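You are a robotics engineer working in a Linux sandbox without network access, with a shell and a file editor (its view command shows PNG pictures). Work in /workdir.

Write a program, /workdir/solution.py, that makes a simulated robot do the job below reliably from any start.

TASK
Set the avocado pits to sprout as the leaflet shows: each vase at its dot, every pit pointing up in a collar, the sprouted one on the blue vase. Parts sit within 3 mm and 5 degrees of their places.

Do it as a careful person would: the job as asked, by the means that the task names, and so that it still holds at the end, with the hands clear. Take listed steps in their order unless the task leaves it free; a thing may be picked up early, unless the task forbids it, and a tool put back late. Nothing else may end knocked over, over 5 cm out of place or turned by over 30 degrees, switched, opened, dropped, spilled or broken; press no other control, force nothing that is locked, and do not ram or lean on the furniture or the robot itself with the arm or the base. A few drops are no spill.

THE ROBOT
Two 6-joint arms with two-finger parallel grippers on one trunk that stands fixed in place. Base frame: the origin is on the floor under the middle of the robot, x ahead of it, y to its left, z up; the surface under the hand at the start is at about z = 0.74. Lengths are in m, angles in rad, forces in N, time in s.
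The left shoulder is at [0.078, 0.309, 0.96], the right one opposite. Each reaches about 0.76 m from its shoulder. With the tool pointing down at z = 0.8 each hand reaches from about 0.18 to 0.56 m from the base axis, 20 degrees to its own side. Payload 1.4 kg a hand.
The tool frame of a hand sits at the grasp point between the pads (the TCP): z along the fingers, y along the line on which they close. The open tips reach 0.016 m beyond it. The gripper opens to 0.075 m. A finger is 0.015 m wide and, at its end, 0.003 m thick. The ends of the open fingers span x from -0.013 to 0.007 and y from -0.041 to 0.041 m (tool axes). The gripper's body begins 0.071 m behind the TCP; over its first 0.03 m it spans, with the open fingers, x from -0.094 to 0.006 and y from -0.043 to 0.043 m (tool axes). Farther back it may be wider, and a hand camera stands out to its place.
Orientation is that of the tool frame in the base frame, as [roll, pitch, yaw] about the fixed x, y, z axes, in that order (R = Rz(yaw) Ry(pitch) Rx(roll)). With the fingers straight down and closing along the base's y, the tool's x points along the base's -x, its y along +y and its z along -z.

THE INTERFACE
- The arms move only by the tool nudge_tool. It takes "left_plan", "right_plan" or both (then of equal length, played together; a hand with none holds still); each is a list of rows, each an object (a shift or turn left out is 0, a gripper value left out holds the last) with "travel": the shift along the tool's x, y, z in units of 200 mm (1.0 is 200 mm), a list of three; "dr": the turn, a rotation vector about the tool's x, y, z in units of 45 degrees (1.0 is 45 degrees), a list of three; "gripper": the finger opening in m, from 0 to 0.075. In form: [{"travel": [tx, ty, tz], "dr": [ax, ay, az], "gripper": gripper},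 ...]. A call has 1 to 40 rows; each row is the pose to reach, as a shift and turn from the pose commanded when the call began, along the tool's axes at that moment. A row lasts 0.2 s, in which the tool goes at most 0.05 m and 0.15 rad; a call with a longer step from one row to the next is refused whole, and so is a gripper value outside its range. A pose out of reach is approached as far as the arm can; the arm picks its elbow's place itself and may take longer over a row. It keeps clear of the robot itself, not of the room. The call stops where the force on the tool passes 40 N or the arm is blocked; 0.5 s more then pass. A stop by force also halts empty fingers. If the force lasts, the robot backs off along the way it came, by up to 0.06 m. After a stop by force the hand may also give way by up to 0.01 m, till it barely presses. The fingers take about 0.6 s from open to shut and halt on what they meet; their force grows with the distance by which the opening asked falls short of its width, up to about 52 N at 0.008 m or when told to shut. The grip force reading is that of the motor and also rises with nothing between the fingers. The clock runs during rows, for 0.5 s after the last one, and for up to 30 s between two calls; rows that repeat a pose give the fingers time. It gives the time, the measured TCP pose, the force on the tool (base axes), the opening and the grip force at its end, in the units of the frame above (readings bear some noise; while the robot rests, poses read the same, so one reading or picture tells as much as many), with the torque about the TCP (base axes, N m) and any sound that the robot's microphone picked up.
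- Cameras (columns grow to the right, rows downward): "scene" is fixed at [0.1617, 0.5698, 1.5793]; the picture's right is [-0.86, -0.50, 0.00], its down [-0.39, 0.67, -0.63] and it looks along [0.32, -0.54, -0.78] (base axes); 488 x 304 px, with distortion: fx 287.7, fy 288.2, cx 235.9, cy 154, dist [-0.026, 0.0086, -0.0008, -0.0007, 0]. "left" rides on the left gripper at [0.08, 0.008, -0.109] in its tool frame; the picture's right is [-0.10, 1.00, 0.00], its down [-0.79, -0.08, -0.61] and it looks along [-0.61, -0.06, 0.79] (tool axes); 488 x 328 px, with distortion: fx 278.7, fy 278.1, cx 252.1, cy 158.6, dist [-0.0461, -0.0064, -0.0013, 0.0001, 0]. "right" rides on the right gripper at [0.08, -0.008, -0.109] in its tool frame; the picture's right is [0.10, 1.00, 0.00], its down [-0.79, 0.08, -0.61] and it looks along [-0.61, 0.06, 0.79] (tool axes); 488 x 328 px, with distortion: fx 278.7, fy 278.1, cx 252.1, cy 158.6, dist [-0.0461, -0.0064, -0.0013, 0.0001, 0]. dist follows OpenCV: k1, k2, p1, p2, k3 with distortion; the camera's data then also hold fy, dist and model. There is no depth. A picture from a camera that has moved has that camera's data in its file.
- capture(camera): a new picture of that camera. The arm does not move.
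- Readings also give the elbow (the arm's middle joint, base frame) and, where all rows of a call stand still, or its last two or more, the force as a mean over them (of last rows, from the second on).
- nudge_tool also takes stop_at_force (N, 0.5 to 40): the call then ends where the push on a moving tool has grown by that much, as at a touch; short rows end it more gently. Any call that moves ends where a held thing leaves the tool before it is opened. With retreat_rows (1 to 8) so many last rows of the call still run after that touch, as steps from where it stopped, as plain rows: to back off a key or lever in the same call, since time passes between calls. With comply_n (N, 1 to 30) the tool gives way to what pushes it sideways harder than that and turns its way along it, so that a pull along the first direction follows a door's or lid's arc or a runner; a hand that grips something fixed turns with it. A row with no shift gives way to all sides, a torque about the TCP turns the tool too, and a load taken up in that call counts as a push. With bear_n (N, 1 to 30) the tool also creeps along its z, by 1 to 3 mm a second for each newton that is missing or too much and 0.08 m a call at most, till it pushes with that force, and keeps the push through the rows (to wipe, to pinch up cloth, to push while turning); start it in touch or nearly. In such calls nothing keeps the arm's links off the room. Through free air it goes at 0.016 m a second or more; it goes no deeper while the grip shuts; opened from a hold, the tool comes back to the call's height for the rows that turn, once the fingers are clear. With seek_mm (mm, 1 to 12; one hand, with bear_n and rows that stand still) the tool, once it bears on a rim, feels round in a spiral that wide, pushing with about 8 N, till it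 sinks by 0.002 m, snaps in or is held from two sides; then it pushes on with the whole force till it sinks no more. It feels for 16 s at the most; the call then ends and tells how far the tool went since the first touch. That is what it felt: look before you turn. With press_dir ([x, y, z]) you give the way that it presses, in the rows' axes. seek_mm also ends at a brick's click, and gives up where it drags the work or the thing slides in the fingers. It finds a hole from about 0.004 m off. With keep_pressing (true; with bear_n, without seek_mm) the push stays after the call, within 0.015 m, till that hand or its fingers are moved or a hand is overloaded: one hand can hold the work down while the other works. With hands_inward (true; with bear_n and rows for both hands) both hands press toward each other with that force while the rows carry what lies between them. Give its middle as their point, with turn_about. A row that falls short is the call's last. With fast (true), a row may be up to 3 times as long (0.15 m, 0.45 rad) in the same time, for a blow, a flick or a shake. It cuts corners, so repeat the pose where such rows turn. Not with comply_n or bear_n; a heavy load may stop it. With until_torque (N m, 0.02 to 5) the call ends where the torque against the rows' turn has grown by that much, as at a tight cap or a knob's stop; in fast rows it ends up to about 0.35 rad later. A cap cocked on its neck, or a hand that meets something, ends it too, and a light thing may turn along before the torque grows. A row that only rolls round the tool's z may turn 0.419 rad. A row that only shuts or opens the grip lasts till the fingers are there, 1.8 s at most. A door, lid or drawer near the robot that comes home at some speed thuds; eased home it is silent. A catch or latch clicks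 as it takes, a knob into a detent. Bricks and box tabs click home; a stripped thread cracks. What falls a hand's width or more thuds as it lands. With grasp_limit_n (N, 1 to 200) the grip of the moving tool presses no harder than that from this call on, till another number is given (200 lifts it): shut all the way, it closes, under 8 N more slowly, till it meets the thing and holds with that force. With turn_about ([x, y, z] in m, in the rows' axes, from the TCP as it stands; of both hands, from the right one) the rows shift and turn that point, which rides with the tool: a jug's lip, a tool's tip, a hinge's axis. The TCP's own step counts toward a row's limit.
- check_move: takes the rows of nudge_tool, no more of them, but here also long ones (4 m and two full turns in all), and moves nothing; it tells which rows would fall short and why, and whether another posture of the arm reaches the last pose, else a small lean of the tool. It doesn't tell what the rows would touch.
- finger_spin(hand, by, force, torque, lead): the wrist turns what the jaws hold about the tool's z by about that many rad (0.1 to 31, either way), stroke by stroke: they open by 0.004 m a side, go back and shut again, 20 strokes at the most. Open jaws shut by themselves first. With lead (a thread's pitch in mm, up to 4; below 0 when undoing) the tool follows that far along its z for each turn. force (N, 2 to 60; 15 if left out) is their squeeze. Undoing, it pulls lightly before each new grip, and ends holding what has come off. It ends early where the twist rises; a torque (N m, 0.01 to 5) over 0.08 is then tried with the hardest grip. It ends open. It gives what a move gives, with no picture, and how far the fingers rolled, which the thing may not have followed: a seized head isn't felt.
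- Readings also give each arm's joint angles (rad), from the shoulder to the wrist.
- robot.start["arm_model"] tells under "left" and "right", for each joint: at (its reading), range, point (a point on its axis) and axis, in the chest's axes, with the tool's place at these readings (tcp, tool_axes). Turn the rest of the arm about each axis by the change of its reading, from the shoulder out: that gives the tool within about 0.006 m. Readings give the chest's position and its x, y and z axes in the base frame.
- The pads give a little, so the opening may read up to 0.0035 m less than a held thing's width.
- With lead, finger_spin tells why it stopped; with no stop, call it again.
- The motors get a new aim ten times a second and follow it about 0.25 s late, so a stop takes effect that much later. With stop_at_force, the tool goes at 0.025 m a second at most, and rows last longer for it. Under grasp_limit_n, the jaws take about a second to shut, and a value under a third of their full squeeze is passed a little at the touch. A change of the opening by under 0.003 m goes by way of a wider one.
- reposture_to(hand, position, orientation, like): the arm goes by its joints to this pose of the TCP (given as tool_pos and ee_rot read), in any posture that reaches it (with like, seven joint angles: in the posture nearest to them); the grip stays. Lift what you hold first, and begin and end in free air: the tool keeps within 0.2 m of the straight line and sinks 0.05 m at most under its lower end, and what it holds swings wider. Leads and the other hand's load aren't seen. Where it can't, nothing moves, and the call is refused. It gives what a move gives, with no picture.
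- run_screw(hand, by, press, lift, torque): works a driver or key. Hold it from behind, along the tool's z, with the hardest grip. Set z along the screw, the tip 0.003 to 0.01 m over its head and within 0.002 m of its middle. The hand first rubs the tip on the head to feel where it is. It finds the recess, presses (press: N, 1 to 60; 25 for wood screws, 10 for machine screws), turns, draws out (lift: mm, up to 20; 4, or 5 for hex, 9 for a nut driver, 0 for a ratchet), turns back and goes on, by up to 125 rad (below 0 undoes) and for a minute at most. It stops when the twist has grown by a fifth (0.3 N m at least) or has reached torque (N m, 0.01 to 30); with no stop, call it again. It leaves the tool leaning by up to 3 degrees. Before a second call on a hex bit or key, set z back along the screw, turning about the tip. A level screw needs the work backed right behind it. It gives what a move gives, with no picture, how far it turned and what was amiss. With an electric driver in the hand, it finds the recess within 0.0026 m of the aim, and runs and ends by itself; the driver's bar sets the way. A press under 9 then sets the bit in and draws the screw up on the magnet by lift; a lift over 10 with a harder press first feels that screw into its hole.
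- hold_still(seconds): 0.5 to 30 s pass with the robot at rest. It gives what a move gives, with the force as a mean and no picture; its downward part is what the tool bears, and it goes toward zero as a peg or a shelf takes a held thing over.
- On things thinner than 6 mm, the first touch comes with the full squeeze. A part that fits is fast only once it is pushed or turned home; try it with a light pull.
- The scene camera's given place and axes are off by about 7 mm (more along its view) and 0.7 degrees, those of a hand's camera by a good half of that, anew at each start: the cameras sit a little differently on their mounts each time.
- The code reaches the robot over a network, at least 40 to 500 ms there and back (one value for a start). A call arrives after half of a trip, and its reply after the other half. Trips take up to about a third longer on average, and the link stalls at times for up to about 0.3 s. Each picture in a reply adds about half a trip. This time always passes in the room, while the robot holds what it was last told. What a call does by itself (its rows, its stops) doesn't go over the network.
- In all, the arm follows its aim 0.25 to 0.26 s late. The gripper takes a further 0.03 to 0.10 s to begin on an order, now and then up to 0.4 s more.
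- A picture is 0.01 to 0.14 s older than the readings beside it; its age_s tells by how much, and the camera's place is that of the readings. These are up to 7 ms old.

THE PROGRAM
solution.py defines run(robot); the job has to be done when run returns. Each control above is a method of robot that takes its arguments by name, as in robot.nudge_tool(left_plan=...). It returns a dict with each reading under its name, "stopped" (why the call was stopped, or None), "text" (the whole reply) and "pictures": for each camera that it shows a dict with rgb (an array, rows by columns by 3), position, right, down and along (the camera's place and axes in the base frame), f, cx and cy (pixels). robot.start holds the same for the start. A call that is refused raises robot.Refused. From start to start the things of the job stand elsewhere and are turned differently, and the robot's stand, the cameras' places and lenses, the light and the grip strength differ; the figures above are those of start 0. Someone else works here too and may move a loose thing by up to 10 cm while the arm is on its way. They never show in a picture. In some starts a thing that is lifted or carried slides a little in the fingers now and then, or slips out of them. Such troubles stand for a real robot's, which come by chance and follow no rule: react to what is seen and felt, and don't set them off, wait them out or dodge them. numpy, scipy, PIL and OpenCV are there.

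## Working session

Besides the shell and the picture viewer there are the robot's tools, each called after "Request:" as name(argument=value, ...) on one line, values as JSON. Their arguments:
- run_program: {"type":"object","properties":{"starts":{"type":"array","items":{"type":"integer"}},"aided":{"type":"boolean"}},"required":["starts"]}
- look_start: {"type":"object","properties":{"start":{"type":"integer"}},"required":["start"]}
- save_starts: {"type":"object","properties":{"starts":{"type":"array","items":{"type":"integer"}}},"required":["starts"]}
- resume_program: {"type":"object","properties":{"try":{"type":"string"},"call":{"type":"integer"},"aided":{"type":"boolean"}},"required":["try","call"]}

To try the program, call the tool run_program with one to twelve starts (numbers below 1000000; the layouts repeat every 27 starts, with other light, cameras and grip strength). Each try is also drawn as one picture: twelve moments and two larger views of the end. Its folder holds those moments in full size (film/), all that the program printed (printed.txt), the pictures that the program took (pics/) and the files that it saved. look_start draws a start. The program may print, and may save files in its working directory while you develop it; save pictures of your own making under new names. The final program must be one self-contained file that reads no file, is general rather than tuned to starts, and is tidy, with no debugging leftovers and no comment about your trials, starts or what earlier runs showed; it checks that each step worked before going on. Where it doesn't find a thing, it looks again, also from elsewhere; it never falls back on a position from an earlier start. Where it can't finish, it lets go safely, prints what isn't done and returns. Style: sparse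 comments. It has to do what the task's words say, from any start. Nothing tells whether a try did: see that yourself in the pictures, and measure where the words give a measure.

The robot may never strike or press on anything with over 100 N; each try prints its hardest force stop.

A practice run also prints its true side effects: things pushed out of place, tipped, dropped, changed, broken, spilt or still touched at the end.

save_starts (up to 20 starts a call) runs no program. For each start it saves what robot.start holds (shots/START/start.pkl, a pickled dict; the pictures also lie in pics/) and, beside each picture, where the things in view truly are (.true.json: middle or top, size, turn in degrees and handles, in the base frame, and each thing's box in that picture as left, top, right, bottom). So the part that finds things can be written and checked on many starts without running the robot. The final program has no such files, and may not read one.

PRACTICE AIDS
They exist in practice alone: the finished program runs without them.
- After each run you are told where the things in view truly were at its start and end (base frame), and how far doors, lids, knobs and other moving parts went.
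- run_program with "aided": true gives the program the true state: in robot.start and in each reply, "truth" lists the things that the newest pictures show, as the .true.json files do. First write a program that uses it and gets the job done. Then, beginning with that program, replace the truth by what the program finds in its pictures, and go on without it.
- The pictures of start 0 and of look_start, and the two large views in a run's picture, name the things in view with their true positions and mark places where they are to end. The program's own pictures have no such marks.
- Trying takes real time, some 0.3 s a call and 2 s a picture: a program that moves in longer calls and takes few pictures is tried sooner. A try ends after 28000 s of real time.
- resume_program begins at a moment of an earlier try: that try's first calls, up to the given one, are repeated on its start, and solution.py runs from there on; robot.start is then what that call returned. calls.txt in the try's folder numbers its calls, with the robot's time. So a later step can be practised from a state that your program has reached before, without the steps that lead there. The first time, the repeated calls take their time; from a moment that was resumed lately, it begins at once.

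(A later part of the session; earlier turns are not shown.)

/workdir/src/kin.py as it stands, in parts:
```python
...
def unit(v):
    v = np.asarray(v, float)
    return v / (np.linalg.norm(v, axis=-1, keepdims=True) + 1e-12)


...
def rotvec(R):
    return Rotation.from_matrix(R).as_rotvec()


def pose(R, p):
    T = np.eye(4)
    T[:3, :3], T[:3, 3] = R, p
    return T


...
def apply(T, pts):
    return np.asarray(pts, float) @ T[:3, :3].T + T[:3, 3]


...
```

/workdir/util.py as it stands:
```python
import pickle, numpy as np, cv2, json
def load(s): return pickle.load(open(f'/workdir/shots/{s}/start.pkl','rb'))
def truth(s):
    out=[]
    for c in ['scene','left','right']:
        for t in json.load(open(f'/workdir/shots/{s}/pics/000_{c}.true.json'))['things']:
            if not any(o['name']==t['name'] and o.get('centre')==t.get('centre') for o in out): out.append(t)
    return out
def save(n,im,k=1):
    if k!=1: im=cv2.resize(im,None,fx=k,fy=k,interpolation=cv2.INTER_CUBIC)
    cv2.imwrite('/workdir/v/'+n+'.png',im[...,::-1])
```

```bash
cd /workdir; ls runs/004_start1 runs/004_start1/pics | head -30; head -50 runs/004_start1/printed.txt | cut -c1-220; head -5 runs/004_start1/calls.txt | cut -c1-300; python3 -c "
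from util import *
L=pickle.load(open('runs/004_start1/log.pkl','rb'))
print(L[5][2].keys()); print(L[5][2]['truth'])
ims=[r['pictures'][h]['rgb'] for h,T,r in L if h in('left','right')]
save('a',np.vstack([np.hstack(ims[4*r:4*r+4]) for r in range(1,7)]),0.8)
"
```

```text
runs/004_start1:
calls.txt
film
film.png
log.pkl
pics
printed.txt
solution.py

runs/004_start1/pics:
000_left.json
000_left.png
000_right.json
000_right.png
000_scene.json
000_scene.png
005_scene.json
005_scene.png
007_left.json
007_left.png
010_left.json
010_left.png
013_left.json
013_left.png
016_left.json
016_left.png
018_left.json
018_left.png
021_left.json
021_left.png
/workdir/runs/004_start1
left None err [ 0.5 -0.3 -0.8] [-0.  0. -0.] dq [-0.15 -0.02  0.14 -0.1  -0.01 -0.21] F [0.5, 0.6, 0.4] [] 6.2
right None err [ 1.   0.4 -0.3] [-0.1 -0.   0.1] dq [ 0.08  0.11 -0.09 -0.01 -0.1   0.25] F [-0.6, 0.4, -0.5] [] 11.4
clock: 11.4
left_tool_pos: [0.2304, 0.4697, 1.0192]
left_ee_rot: [-3.142, 0.0, -2.341]
left_contact_force: [1.0, -0.3, -0.9]
left_mean force: [0.58, 0.36, 0.42]
left_ft_torque: [-0.01, 0.0, 0.02]
left_width: 0.0749
left_grasp_force: 0.1
left_joint angles: [-0.785, 0.056, 0.0, 1.611, 1.475, 1.571, 0.016]
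left_elbow: [0.0851, 0.3262, 1.2239]
right_tool_pos: [0.261, -0.4096, 1.0197]
right_ee_rot: [3.14, 0.0, 2.639]
right_contact_force: [-0.6, 0.4, -0.5]
right_mean force: [-0.16, 0.45, -0.71]
right_ft_torque: [0.0, -0.02, -0.01]
right_width: 0.0749
right_grasp_force: 0.0
right_joint angles: [-0.501, 0.012, 0.0, 1.655, 1.475, 1.569, 0.002]
right_elbow: [0.0824, -0.3128, 1.2216]
right joints allow a turn about the tool's z of: [2.094, -2.094]
chest position: [-0.0, 0.0, 0.9599]
chest axes: [[1.0, 0.0, 0.0], [0.0, 1.0, 0.0], [0.0, 0.0, 1.0]]
taken
left None err [0.2 0.6 1.4] [ 0.3  0.1 -0.3] dq [ 0.15  0.16 -0.5   0.38  0.2  -0.08] F [-2.0, 0.9, -1.2] [] 15.9
left None err [ 0.1 -0.6  0.1] [ 0.1 -0.1 -0.4] dq [ 0.06  0.36 -0.68  0.36  0.2  -0.32] F [-0.4, 0.0, -0.8] [] 22.2
left None err [-0.3  0.4 -0.5] [ 0.2  0.4 -0.1] dq [-0.08  0.31 -0.34  0.43 -0.21 -0.06] F [0.8, -0.7, 2.2] [] 27.3
left None err [ 0.8  0.2 -0.2] [-0.1  0.2  0.1] dq [ 0.14  0.21 -0.33  0.34  0.06  0.2 ] F [-0.7, -0.2, 0.9] [] 32.9
left None err [ 0.5  0.1 -0.1] [-0.1  0.   0. ] dq [-0.01  0.09 -0.24  0.09 -0.03  0.09] F [-1.6, 1.0, -0.3] [] 35.2
left None err [-0.2 -0.6 -1.1] [-0.2  0.1  0.1] dq [-0.16  0.02  0.07  0.02 -0.31  0.01] F [-1.1, 0.1, -0.3] [] 39.9
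left None err [-0.8  0.4 -0.9] [-0.   0.2 -0. ] dq [ 0.05 -0.09  0.27 -0.09  0.13 -0.05] F [1.2, -0.1, -0.3] [] 45.0
left None err [-0.  -0.5  0.2] [ 0.  -0.1 -0.1] dq [-0.02 -0.14  0.19 -0.17  0.03 -0.06] F [0.5, 1.4, -1.0] [] 51.9
left None err [-0.3  0.3 -0.2] [-0.2  0.4  0. ] dq [ 0.02  0.35 -0.48  0.53  0.03  0.13] F [-0.7, 0.2, -0.1] [] 56.2
left None err [ 0.8 -0.2  0.3] [-0.2 -0.2 -0.5] dq [ 0.08 -0.14 -0.03 -0.12 -0.07 -0.47] F [0.7, 0.4, 0.2] [] 61.4
left None err [-0.1 -0.4 -0.3] [-0.3  0.4  0.2] dq [-0.23  0.39 -0.41  0.44 -0.34  0.1 ] F [1.0, 0.0, 0.7] [] 65.7
left None err [-0.2  0.5 -0.5] [ 0.  -0.  -0.2] dq [ 0.11 -0.12  0.26 -0.26  0.07 -0.09] F [-2.0, 0.9, 0.0] [] 69.4
left None err [-1.2 -0.3 -1.6] [-0.1  0.2 -0.2] dq [-0.24  0.08  0.16  0.03 -0.27 -0.29] F [0.5, -1.1, 0.4] [] 73.4
left None err [-0.5 -0.6  0.8] [-0.2  0.   0.2] dq [-0.18 -0.04 -0.13  0.19 -0.34  0.02] F [-0.7, 0.5, -0.3] [] 77.8
left None err [ 0.2 -1.4 -0.4] [ 0.3 -0.1  0. ] dq [-0.12  0.07  0.11 -0.17  0.18 -0.09] F [0.8, -0.3, 1.2] [] 82.9
left None err [0.8 0.6 1.2] [ 0. -0. -0.] dq [ 0.13 -0.01 -0.35  0.17 -0.02  0.11] F [-1.6, 1.1, -0.4] [] 86.8
left None err [ 0.2 -0.6 -0.7] [ 0.  -0.2  0.1] dq [-0.15 -0.25  0.31 -0.33 -0.01  0.02] F [2.0, 1.9, 0.5] [] 93.3
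right None err [-0.2 -1.1 -0.2] [ 0.  -0.  -0.1] dq [-0.08 -0.18  0.45 -0.21  0.04 -0.16] F [-1.5, -1.6, 0.1] [] 99.8
right None err [-0.8  0.3 -2. ] [-0.1  0.   0.2] dq [ 0.07  0.09  0.23 -0.13  0.04  0.28] F [1.5, -0.2, -0.1] [] 106.8
right None err [ 0.6 -0.5 -1.3] [-0.1 -0.1 -0.2] dq [-0.18 -0.15  0.56 -0.42 -0.13 -0.3 ] F [2.6, 0.6, 0.2] [] 112.3
right None err [ 0.2 -1.2 -1.8] [-0.1  0.2  0.2] dq [-0.14 -0.09  0.44 -0.25 -0.02  0.14] F [1.5, 1.2, 0.3] [] 115.2
right None err [-1.3 -0.  -1.2] [-0.   0.1  0.3] dq [ 0.07 -0.15  0.48 -0.29  0.05  0.39] F [0.0, -1.3, -0.2] [] 117.6
right None err [ 0.3 -0.7 -0.8] [-0.1  0.4 -0.2] dq [ 0.01  0.29 -0.19  0.24  0.19 -0.21] F [1.2, 0.5, 0.6] [] 120.3
right None err [-0.7 -0.  -1.3] [ 0.2  0.  -0.3] dq [ 0.16 -0.02  0.26 -0.13  0.28 -0.31] F [0.6, 0.2, -0.3] [] 126.5
1 6.2 s nudge_tool
2 11.4 s nudge_tool
3 11.6 s capture
4 15.9 s nudge_tool
5 16.1 s capture
dict_keys(['stopped', 'text', 'taken', 'truth', 'pictures'])
[{'name': 'stone vase block', 'centre': [0.539, 0.061, 0.767], 'size': [0.29, 0.084, 0.03], 'yaw': -91.0, 'tilt': 0, 'foot_top_z': [0.752, 0.782]}, {'name': 'orange sprouting vase', 'centre': [0.549, 0.345, 0.787], 'size': [0.047, 0.047, 0.07], 'yaw': -116.0, 'tilt': 0, 'foot_top_z': [0.752, 0.822]}, {'name': 'white pit collar', 'centre': [0.383, 0.157, 0.765], 'size': [0.054, 0.053, 0.026], 'yaw': -3.0, 'tilt': 0, 'foot_top_z': [0.752, 0.778]}, {'name': 'plain avocado pit', 'centre': [0.426, -0.148, 0.781], 'size': [0.036, 0.036, 0.044], 'yaw': -91.0, 'tilt': 1, 'foot_top_z': [0.758, 0.803]}, {'name': 'green sprouting vase', 'centre': [0.378, 0.271, 0.797], 'size': [0.047, 0.047, 0.09], 'yaw': -34.0, 'tilt': 0, 'foot_top_z': [0.752, 0.842]}, {'name': 'white pit collar', 'centre': [0.446, 0.038, 0.765], 'size':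 [0.054, 0.053, 0.026], 'yaw': -120.0, 'tilt': 0, 'foot_top_z': [0.752, 0.778]}, {'name': 'plain avocado pit', 'centre': [0.505, -0.214, 0.781], 'size': [0.036, 0.036, 0.044], 'yaw': -91.0, 'tilt': 1, 'foot_top_z': [0.758, 0.803]}, {'name': 'blue sprouting vase', 'centre': [0.636, 0.34, 0.807], 'size': [0.047, 0.047, 0.11], 'yaw': 8.0, 'tilt': 0, 'foot_top_z': [0.752, 0.862]}, {'name': 'white pit collar', 'centre': [0.34, -0.048, 0.754], 'size': [0.054, 0.053, 0.026], 'yaw': 128.0, 'tilt': 4, 'foot_top_z': [0.738, 0.769]}, {'name': 'sprouted avocado pit', 'centre': [0.587, -0.15, 0.801], 'size': [0.036, 0.036, 0.085], 'yaw': -91.0, 'tilt': 1, 'foot_top_z': [0.758, 0.844]}, {'name': 'short slate board', 'centre': [0.509, 0.061, 0.751], 'size': [0.66, 0.3, 0.022], 'yaw': -91.0, 'tilt': 0, 'foot_top_z': [0.74, 0.762]}]
```

View /workdir/v/a.png

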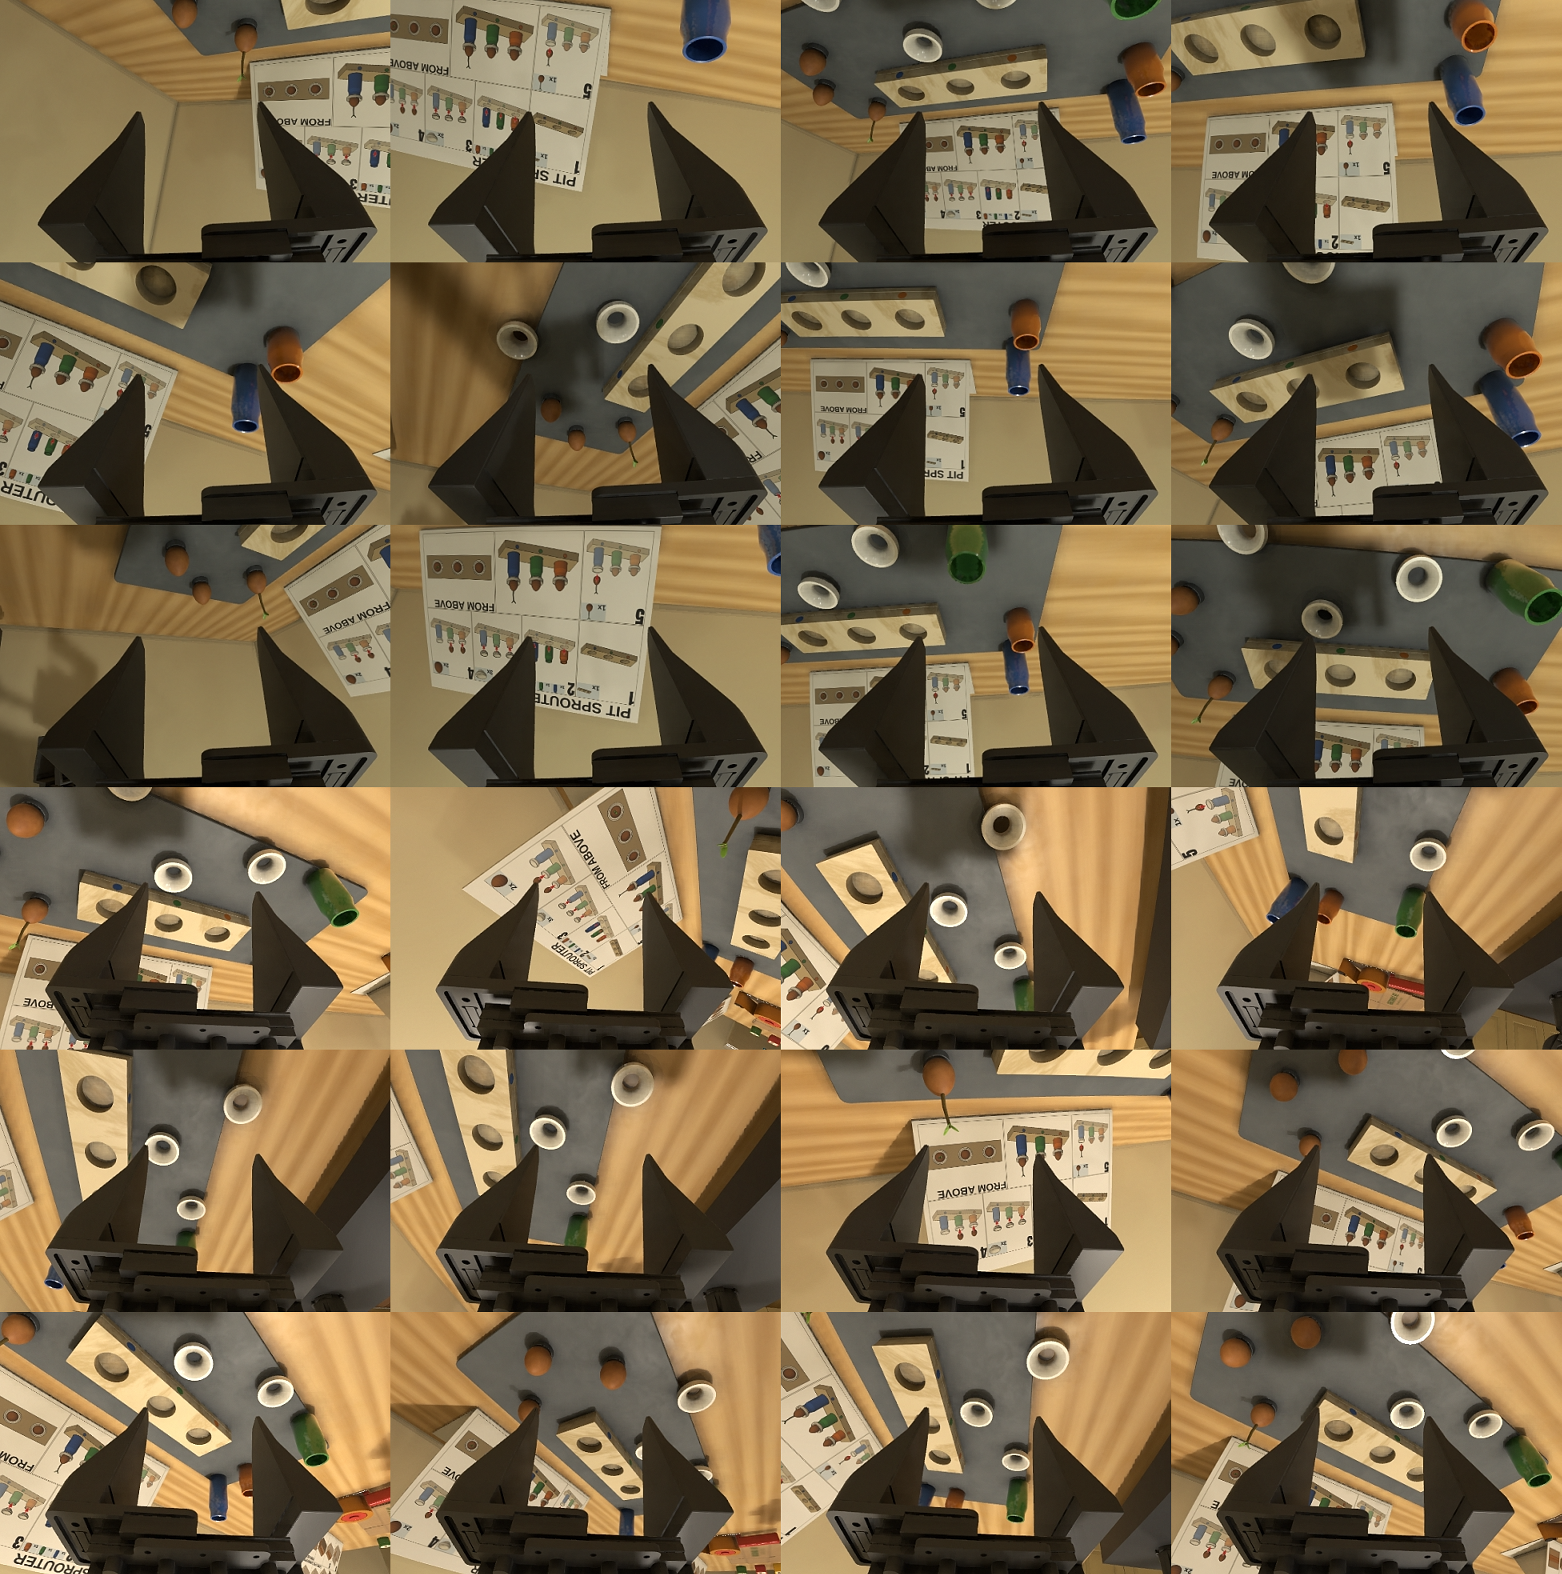

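```bash
cd /workdir; python3 -c "
from util import *
L=pickle.load(open('runs/004_start1/log.pkl','rb'))
ims=[r['pictures'][h]['rgb'][::-1,::-1] for h,T,r in L if h in('left','right')]
save('a',np.vstack([np.hstack([ims[7][130:],ims[15][130:]]),np.hstack([ims[26][130:],ims[11][130:]])]),2)
save('b',np.vstack([np.hstack(ims[0:2]),np.hstack(ims[2:4])]),1.5)
"
```

```text
(no output)
```

View /workdir/v/a.png

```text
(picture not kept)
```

View /workdir/runs/004_start1/film.png

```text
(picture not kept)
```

```bash
cd /workdir; ls . src runs
python3 -c "
from util import *
L=pickle.load(open('runs/004_start1/log.pkl','rb'))
ims=[r['pictures'][h]['rgb'][::-1,::-1] for h,T,r in L if h in('left','right')]
save('a',ims[13][20:330,120:480],4)
"
```

```text
.:
pics
runs
shots
solution.py
src
start0
truths.txt
util.py
v

runs:
003_start16
004_start1

src:
__pycache__
kin.py
```

View /workdir/v/a.png

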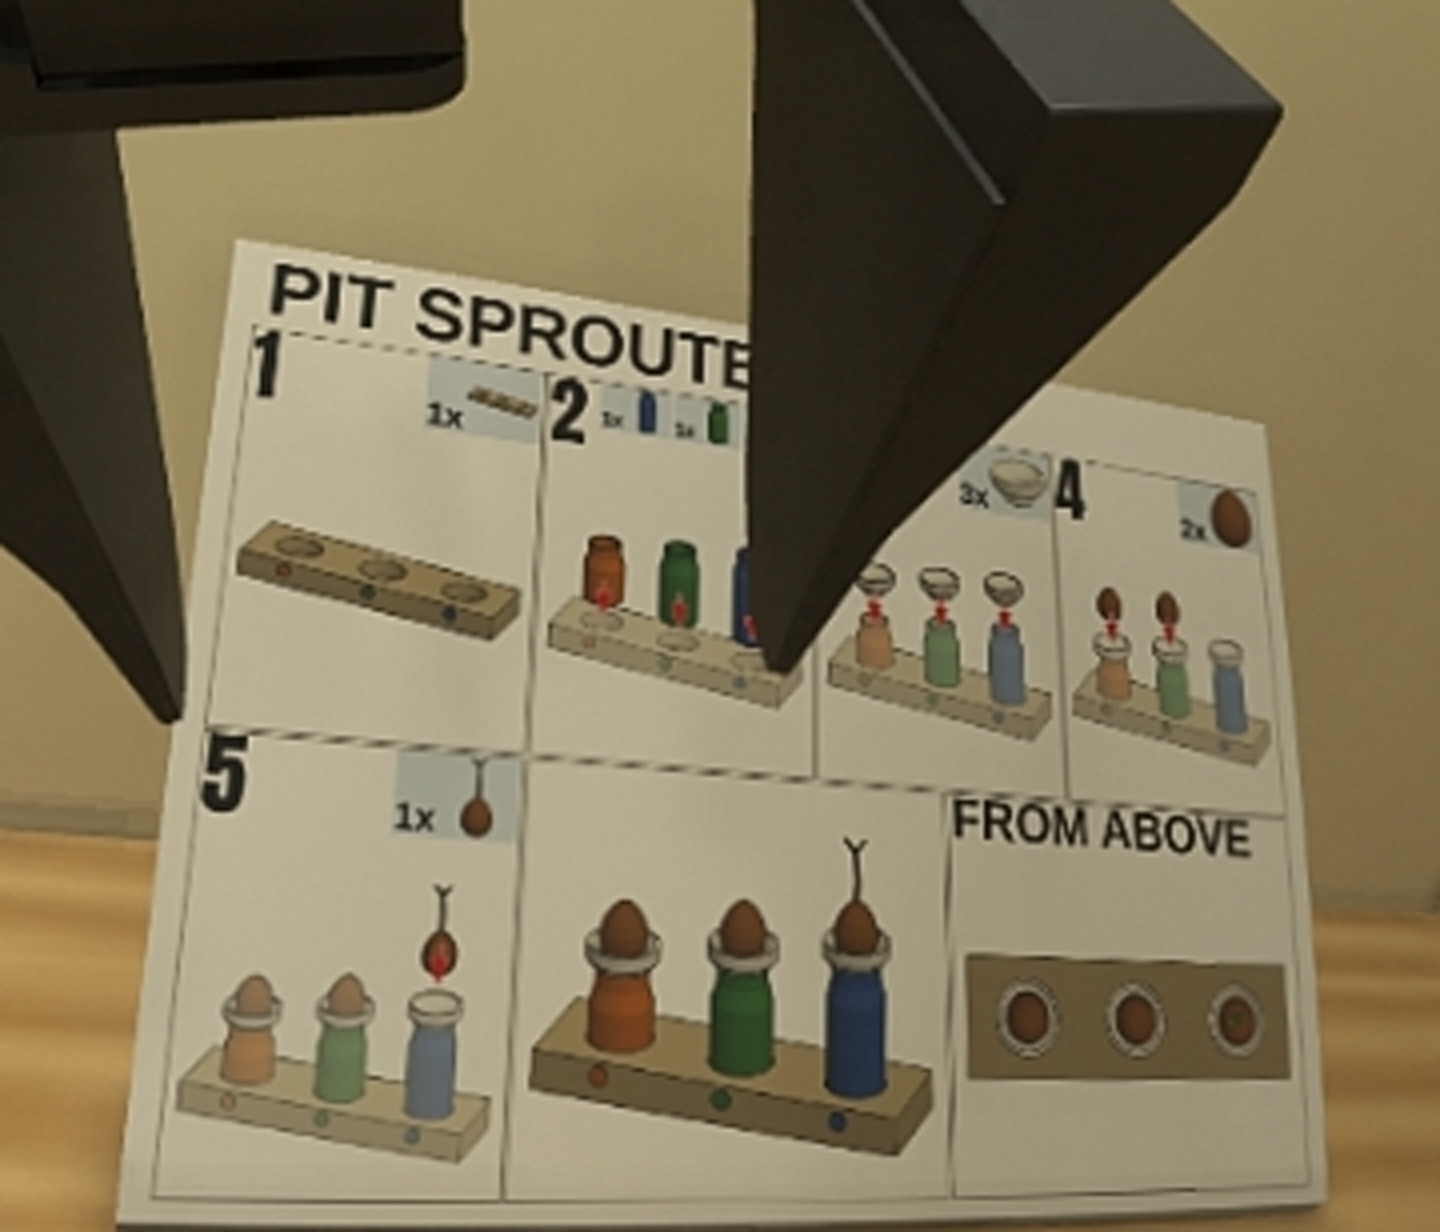

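```bash
cd /workdir
cat > an1.py <<'E'
import sys; sys.path.insert(0,'src')
from util import *; from kin import *
from scipy.optimize import least_squares
from scipy.ndimage import map_coordinates, gaussian_filter
np.set_printoptions(precision=2,suppress=True,linewidth=200)
def campose(p): 
    R=np.array([p['right'],p['down'],p['along']]).T; u,_,v=np.linalg.svd(R); return pose(u@v,p['position'])
def proj(p,C,P):
    X=(np.asarray(P)-C[:3,3])@C[:3,:3]; z=np.maximum(X[...,2],1e-3); x=X[...,0]/z; y=X[...,1]/z
    k1,k2,p1,p2,_=p['dist']; r=np.minimum(x*x+y*y,2.0); d=1+k1*r+k2*r*r
    return np.stack([p['f']*(x*d+2*p1*x*y+p2*(r+2*x*x))+p['cx'],p['fy']*(y*d+p1*(r+2*y*y)+2*p2*x*y)+p['cy']],-1)
def seg(a,b,n):
    a,b=np.array(a,float),np.array(b,float); t=(np.arange(n)[:,None]+.5)/n; return a+(b-a)*t, np.tile(unit(b-a),(n,1))
def circ(c,r,n):
    a=np.arange(n)*2*np.pi/n; return np.array(c)+r*np.c_[np.cos(a),np.sin(a),0*a], np.c_[-np.sin(a),np.cos(a),0*a]
def model(g):
    bx,by,byaw,ox,oy,oyaw,sp,sr=g[:8]; out=[]
    B=pose(rz(byaw),[bx,by,0.782]); c=[(-.145,-.042,0),(.145,-.042,0),(.145,.042,0),(-.145,.042,0)]
    for i in range(4):
        P,t=seg(c[i],c[(i+1)%4],40 if i%2==0 else 14); out.append((apply(B,P),t@B[:3,:3].T))
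    for k in(-1,0,1):
        P,t=circ([k*sp,0,0],sr,32); out.append((apply(B,P),t@B[:3,:3].T))
    O=pose(rz(oyaw),[ox,oy,0.751]); c=[(-.33,-.15,0),(.33,-.15,0),(.33,.15,0),(-.33,.15,0)]
    for i in (1,2,3):
        P,t=seg(c[i],c[(i+1)%4],60 if i%2==0 else 30); out.append((apply(O,P[1:-1]),t[1:-1]@O[:3,:3].T))
    for k in range(2):
        out.append(circ([g[8+2*k],g[9+2*k],0.778],g[12],32))
    return np.vstack([o[0] for o in out]),np.vstack([o[1] for o in out])
if __name__=='__main__':
  L=pickle.load(open('runs/004_start1/log.pkl','rb'))
  g=np.array([.539,.061,np.radians(-91),.509,.061,np.radians(-91),.09,.025,.383,.157,.446,.038,.0265])
  P,t=model(g); V=[]
  for h in HANDS:
    pics=[r['pictures'][h] for hh,T,r in L if hh==h]
    med=np.median([p['rgb'].astype(float).mean(2) for p in pics],0); mx=np.percentile([p['rgb'].astype(float).mean(2) for p in pics],70,axis=0)
    sd=np.std([p['rgb'][...,0].astype(float) for p in pics],0)
    mask=cv2.dilate(((sd<22)&(mx<75)).astype(np.uint8),np.ones((9,9)))>0
    save('mask'+h,np.dstack([mask*255]*3).astype(np.uint8))
    G=[]
    for p in pics:
        im=gaussian_filter(np.log(p['rgb']+15.),(2,2,0)); gy,gx=np.gradient(im,axis=(0,1)); m=np.minimum(np.sqrt((gx**2+gy**2).sum(2)),0.1); m[mask]=0.02; G.append(m)
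    best=[]
    for a in np.arange(-7,7.1,.7):
      for b in np.arange(-7,7.1,.7):
        for c in np.arange(-6,6.1,2):
          D=pose(rot(np.radians([a,b,c])),[0,0,0]); s=0
          for p,m in zip(pics,G):
            uv=proj(p,campose(p)@D,P[::2]); s+=map_coordinates(m,[uv[:,1],uv[:,0]],order=0,cval=0.02).sum()
          best.append((s,a,b,c))
    best.sort(reverse=True); print(h,np.array(best[:3]))
    for p in pics: V.append(dict(h=h,p=p,mask=mask,C0=campose(p),C=campose(p)@pose(rot(np.radians(best[0][1:])),[0,0,0])))
  pickle.dump((g,V),open('an1.pkl','wb'))
  ims=[]
  for v in V[6:12]+V[20:26]:
    im=v['p']['rgb'].copy()
    for u in proj(v['p'],v['C'],P): 
        if abs(u).max()<1000: cv2.circle(im,(int(round(u[0])),int(round(u[1]))),1,(255,0,255),-1)
    ims.append(im[:220])
  save('a',np.vstack([np.hstack(ims[3*r:3*r+3]) for r in range(4)]))
E
python3 an1.py
```

```text
left [[147.86   0.     0.    -2.  ]
 [138.33  -0.7    0.    -2.  ]
 [137.66   0.    -0.7   -2.  ]]
right [[159.51   0.     0.7   -4.  ]
 [151.15   0.7    0.7   -4.  ]
 [150.46   0.     1.4   -4.  ]]
```

View /workdir/v/a.png

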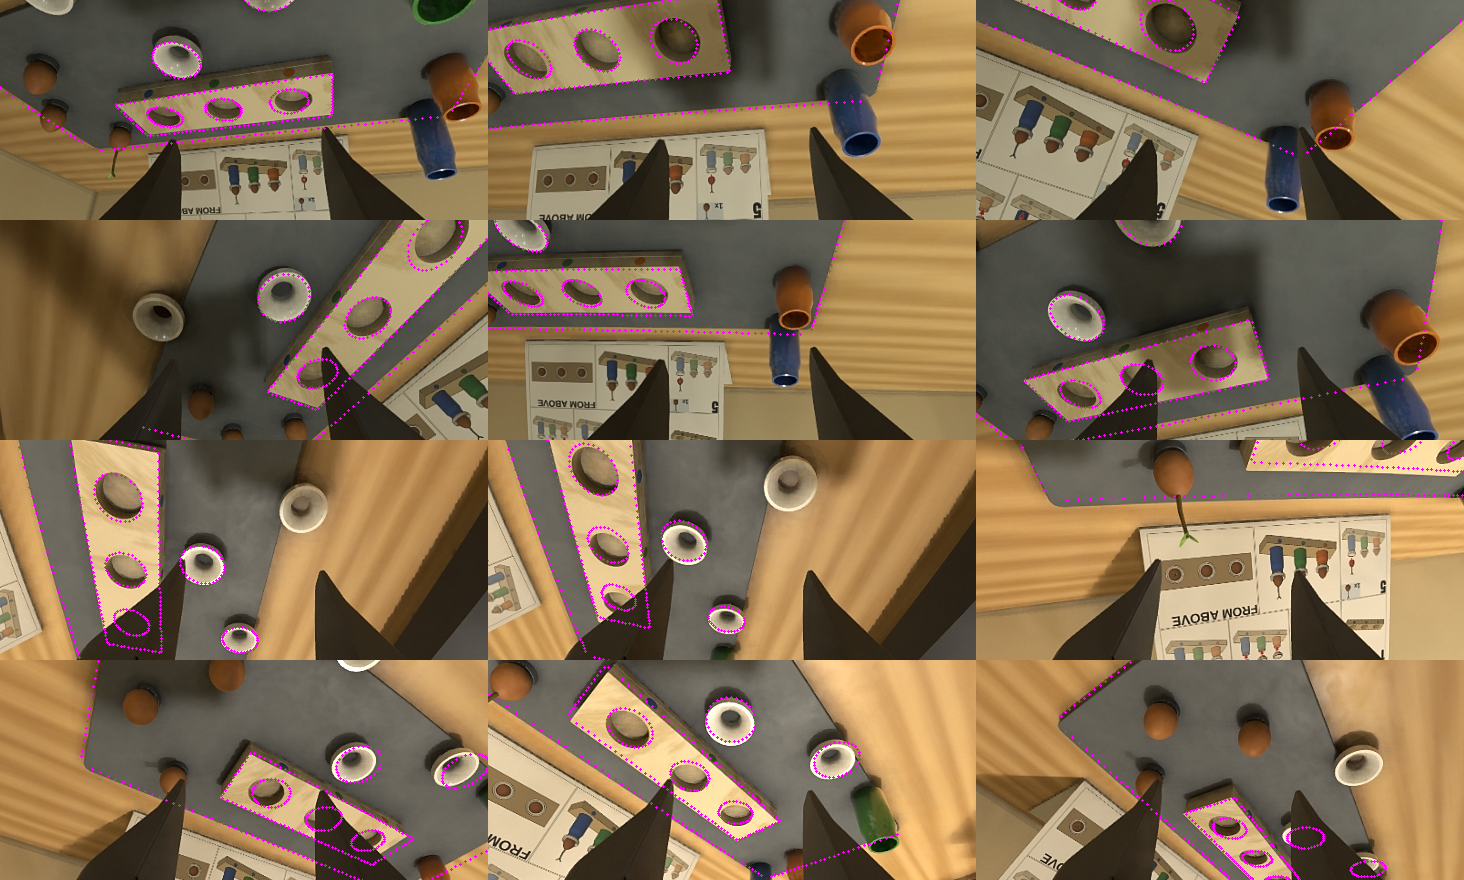

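```bash
cd /workdir; cat > an2.py <<'E'
from an1 import *
g,V=pickle.load(open('an1.pkl','rb'))
def edges(v,C,P,t,w):
    p=v['p']; uv=proj(p,C,P); d=unit(proj(p,C,P+t*1e-4)-uv); n=np.c_[-d[:,1],d[:,0]]
    H,W=v['mask'].shape; ok=(uv[:,0]>w+2)&(uv[:,0]<W-w-3)&(uv[:,1]>w+2)&(uv[:,1]<H-w-3)&(((P-C[:3,3])@C[:3,2])>0.03)
    ok[ok]=~v['mask'][uv[ok,1].astype(int),uv[ok,0].astype(int)]
    i=np.flatnonzero(ok); s=np.arange(-w-1,w+1.01,.5)
    X=uv[i,None]+s[None,:,None]*n[i,None]
    I=np.stack([map_coordinates(v['im'][...,c],[X[...,1],X[...,0]],order=1) for c in range(3)],-1)
    G=np.linalg.norm(I[:,2:]-I[:,:-2],axis=2); s=s[1:-1]
    k=(G*np.exp(-.5*(s/w)**2))[:,1:-1].argmax(1)+1; r=np.arange(len(i)); a,b,c=G[r,k-1],G[r,k],G[r,k+1]
    good=(b>=a)&(b>=c)&(b>4); off=s[k]+.25*(a-c)/(a-2*b+c-1e-9)
    return i[good],(uv[i]+off[:,None]*n[i])[good],n[i][good]
def D6(x): return pose(rot(x[:3]),x[3:])
for v in V: v['im']=gaussian_filter(v['p']['rgb'].astype(float),(.6,.6,0))
for outer in range(5):
  P,t=model(g)
  for v in V:
    for w in ([9,7,5,3,2] if outer<2 else [3,2]):
        i,e,n=edges(v,v['C'],P,t,w)
        f=lambda x: np.r_[((proj(v['p'],v['C']@D6(x),P[i])-e)*n).sum(1),x[:3]/.02,x[3:]/.005]
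        r=least_squares(f,np.zeros(6),loss='cauchy',f_scale=w/4); v['C']=v['C']@D6(r.x)
    v['e']=i,e,n; v['r']=r.fun[:-6]; v['cov']=np.linalg.inv(r.jac.T@r.jac)
  G=[v for v in V if (abs(v['r'])<1).sum()>120]
  def f(x):
    gg=g.copy(); gg[2:]+=x[:11]; P,t=model(gg); out=[x[1:3]/.0003,[x[3]/.003],x[6:10]/.0003]
    for k,v in enumerate(G):
        i,e,n=v['e']; out.append(((proj(v['p'],v['C']@D6(x[11+6*k:17+6*k]),P[i])-e)*n).sum(1))
    return np.concatenate(out)
  r=least_squares(f,np.zeros(11+6*len(G)),loss='soft_l1',f_scale=.3,max_nfev=10); g[2:]+=r.x[:11]
  for k,v in enumerate(G): v['C']=v['C']@D6(r.x[11+6*k:17+6*k])
print(np.round(g,4).tolist(),np.degrees(g[[2,5]]))
for v in V:
    D=inv(v['C0'])@v['C']; sd=np.sqrt(np.diag(v['cov']))*.5
    print(v['h'],(abs(v['r'])<1).sum(),len(v['r']),'%.2f'%np.median(abs(v['r'])) if len(v['r']) else 0,np.degrees(rotvec(D[:3,:3])),D[:3,3]*1000,'sd %.2f %.1f'%(np.degrees(sd[:3].max()),sd[3:].max()*1e3))
pickle.dump((g,V),open('an2.pkl','wb'))
E
python3 an2.py; python3 -c "
from an1 import *
for i in [1,11,16,21]:
  s=load(i)
  for h in HANDS:
    c=s['pictures'][h]; T=pose(Rotation.from_euler('xyz',s[h+'_ee_rot']).as_matrix(),s[h+'_tool_pos']); M=inv(T)@campose(c); print(i,h,M[:3,3]*1000,np.degrees(rotvec(M[:3,:3])),c['f'],c['cx'],c['cy'],c['dist'])
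"
```

```text
[0.539, 0.061, -1.5823, 0.5087, 0.0611, -1.583, 0.0949, 0.0243, 0.3822, 0.157, 0.4459, 0.0381, 0.0271] [-90.66 -90.7 ]
left 131 131 0.06 [-0.87 -0.56 -2.32] [ 4.64 -5.74  0.27] sd 0.10 0.6
left 97 99 0.06 [-1.31  0.93 -0.96] [-3.93 -5.38  3.31] sd 0.13 1.1
left 187 188 0.06 [-1.38  0.84 -0.52] [-4.99 -3.06  2.5 ] sd 0.08 0.7
left 42 43 0.05 [-0.54 -0.06 -1.72] [-1.75 -3.2  -1.19] sd 0.21 1.8
left 78 80 0.06 [-0.45 -0.45 -1.55] [-2.44 -4.32 -2.02] sd 0.19 1.4
left 0 0 0 [ 0.  0. -2.] [0. 0. 0.] sd 0.57 2.5
left 285 288 0.07 [-1.1  -0.16 -1.94] [-0.1  -5.53 -1.78] sd 0.07 0.5
left 220 223 0.09 [-1.3  -0.24 -1.75] [ 0.83 -6.93 -0.48] sd 0.09 0.5
left 123 123 0.07 [-0.45 -0.49 -2.33] [ 4.27 -3.76 -0.98] sd 0.13 0.7
left 211 212 0.06 [-1.43  0.54 -1.58] [-3.29 -7.34  2.57] sd 0.06 0.4
left 259 259 0.06 [-1.45 -0.28 -1.61] [ 0.92 -5.59 -2.03] sd 0.07 0.6
left 242 242 0.06 [-1.48  0.06 -1.94] [ 0.79 -8.23 -0.04] sd 0.06 0.3
left 88 90 0.07 [-1.14  0.29 -1.18] [-3.07 -4.51  0.64] sd 0.15 1.1
left 0 0 0 [ 0.  0. -2.] [0. 0. 0.] sd 0.57 2.5
left 277 281 0.07 [-1.43 -0.23 -1.98] [ 0.18 -7.09 -1.29] sd 0.06 0.4
left 240 241 0.08 [-0.72 -0.55 -2.28] [ 1.4  -6.93  0.44] sd 0.07 0.4
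right 257 262 0.07 [-0.11  1.36 -3.66] [-4.96 -0.69 -8.83] sd 0.07 0.5
right 173 173 0.08 [ 0.66  2.48 -2.66] [-4.92  5.19 -7.92] sd 0.12 1.0
right 157 157 0.08 [ 0.74  1.47 -3.31] [-5.67  4.44 -7.98] sd 0.14 0.9
right 144 146 0.07 [ 1.29  2.09 -3.16] [-5.6   3.57 -7.74] sd 0.08 0.6
right 201 201 0.07 [ 1.09  2.06 -3.29] [-6.52  6.96 -7.76] sd 0.12 0.9
right 214 214 0.07 [ 1.15  1.98 -3.15] [-7.15  4.71 -9.01] sd 0.09 0.7
right 135 135 0.06 [ 0.34  1.84 -3.35] [ -3.12   0.49 -11.58] sd 0.08 0.5
right 239 242 0.08 [ 0.19  1.5  -3.28] [ -3.94   2.02 -10.09] sd 0.07 0.5
right 300 302 0.06 [ 0.51  1.57 -3.58] [-3.98  1.9  -9.15] sd 0.07 0.5
right 246 247 0.11 [-0.01  2.26 -3.59] [-6.45  1.06 -3.66] sd 0.10 0.8
right 247 249 0.06 [ 0.87  1.94 -3.19] [-6.52  4.77 -9.39] sd 0.07 0.5
right 253 253 0.08 [ 0.29  1.53 -3.63] [ -2.65   2.45 -10.34] sd 0.07 0.5
right 21 21 0.08 [ 0.6   0.79 -3.55] [ 3.08 -3.17 -0.25] sd 0.33 2.4
right 167 167 0.07 [ 0.69  1.54 -3.2 ] [-6.15  4.68 -8.29] sd 0.14 1.0
right 241 243 0.07 [ 0.69  1.97 -3.25] [-5.21  4.81 -8.3 ] sd 0.08 0.6
right 10 10 0.03 [ 1.02  0.64 -4.28] [-1.01 -2.85 -1.92] sd 0.38 2.3
1 left [  78.81    7.99 -108.35] [-28.47 -31.37  91.65] 278.7 252.1 158.6 [-0.05 -0.01 -0.    0.    0.  ]
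1 right [  79.11   -7.68 -108.63] [-30.57 -27.79  80.99] 278.7 252.1 158.6 [-0.05 -0.01 -0.    0.    0.  ]
11 left [  79.23    7.9  -108.15] [-28.35 -31.3   91.72] 278.7 252.1 158.6 [-0.05 -0.01 -0.    0.    0.  ]
11 right [  79.67   -7.77 -109.8 ] [-30.47 -27.73  81.12] 278.7 252.1 158.6 [-0.05 -0.01 -0.    0.    0.  ]
16 left [  81.01    8.54 -108.48] [-28.54 -31.4   91.67] 278.7 252.1 158.6 [-0.05 -0.01 -0.    0.    0.  ]
16 right [  80.46   -7.42 -109.81] [-30.54 -27.65  81.01] 278.7 252.1 158.6 [-0.05 -0.01 -0.    0.    0.  ]
21 left [  81.04    6.58 -108.2 ] [-28.55 -31.43  91.76] 278.7 252.1 158.6 [-0.05 -0.01 -0.    0.    0.  ]
21 right [  80.61   -7.84 -109.47] [-30.61 -27.84  81.05] 278.7 252.1 158.6 [-0.05 -0.01 -0.    0.    0.  ]
```

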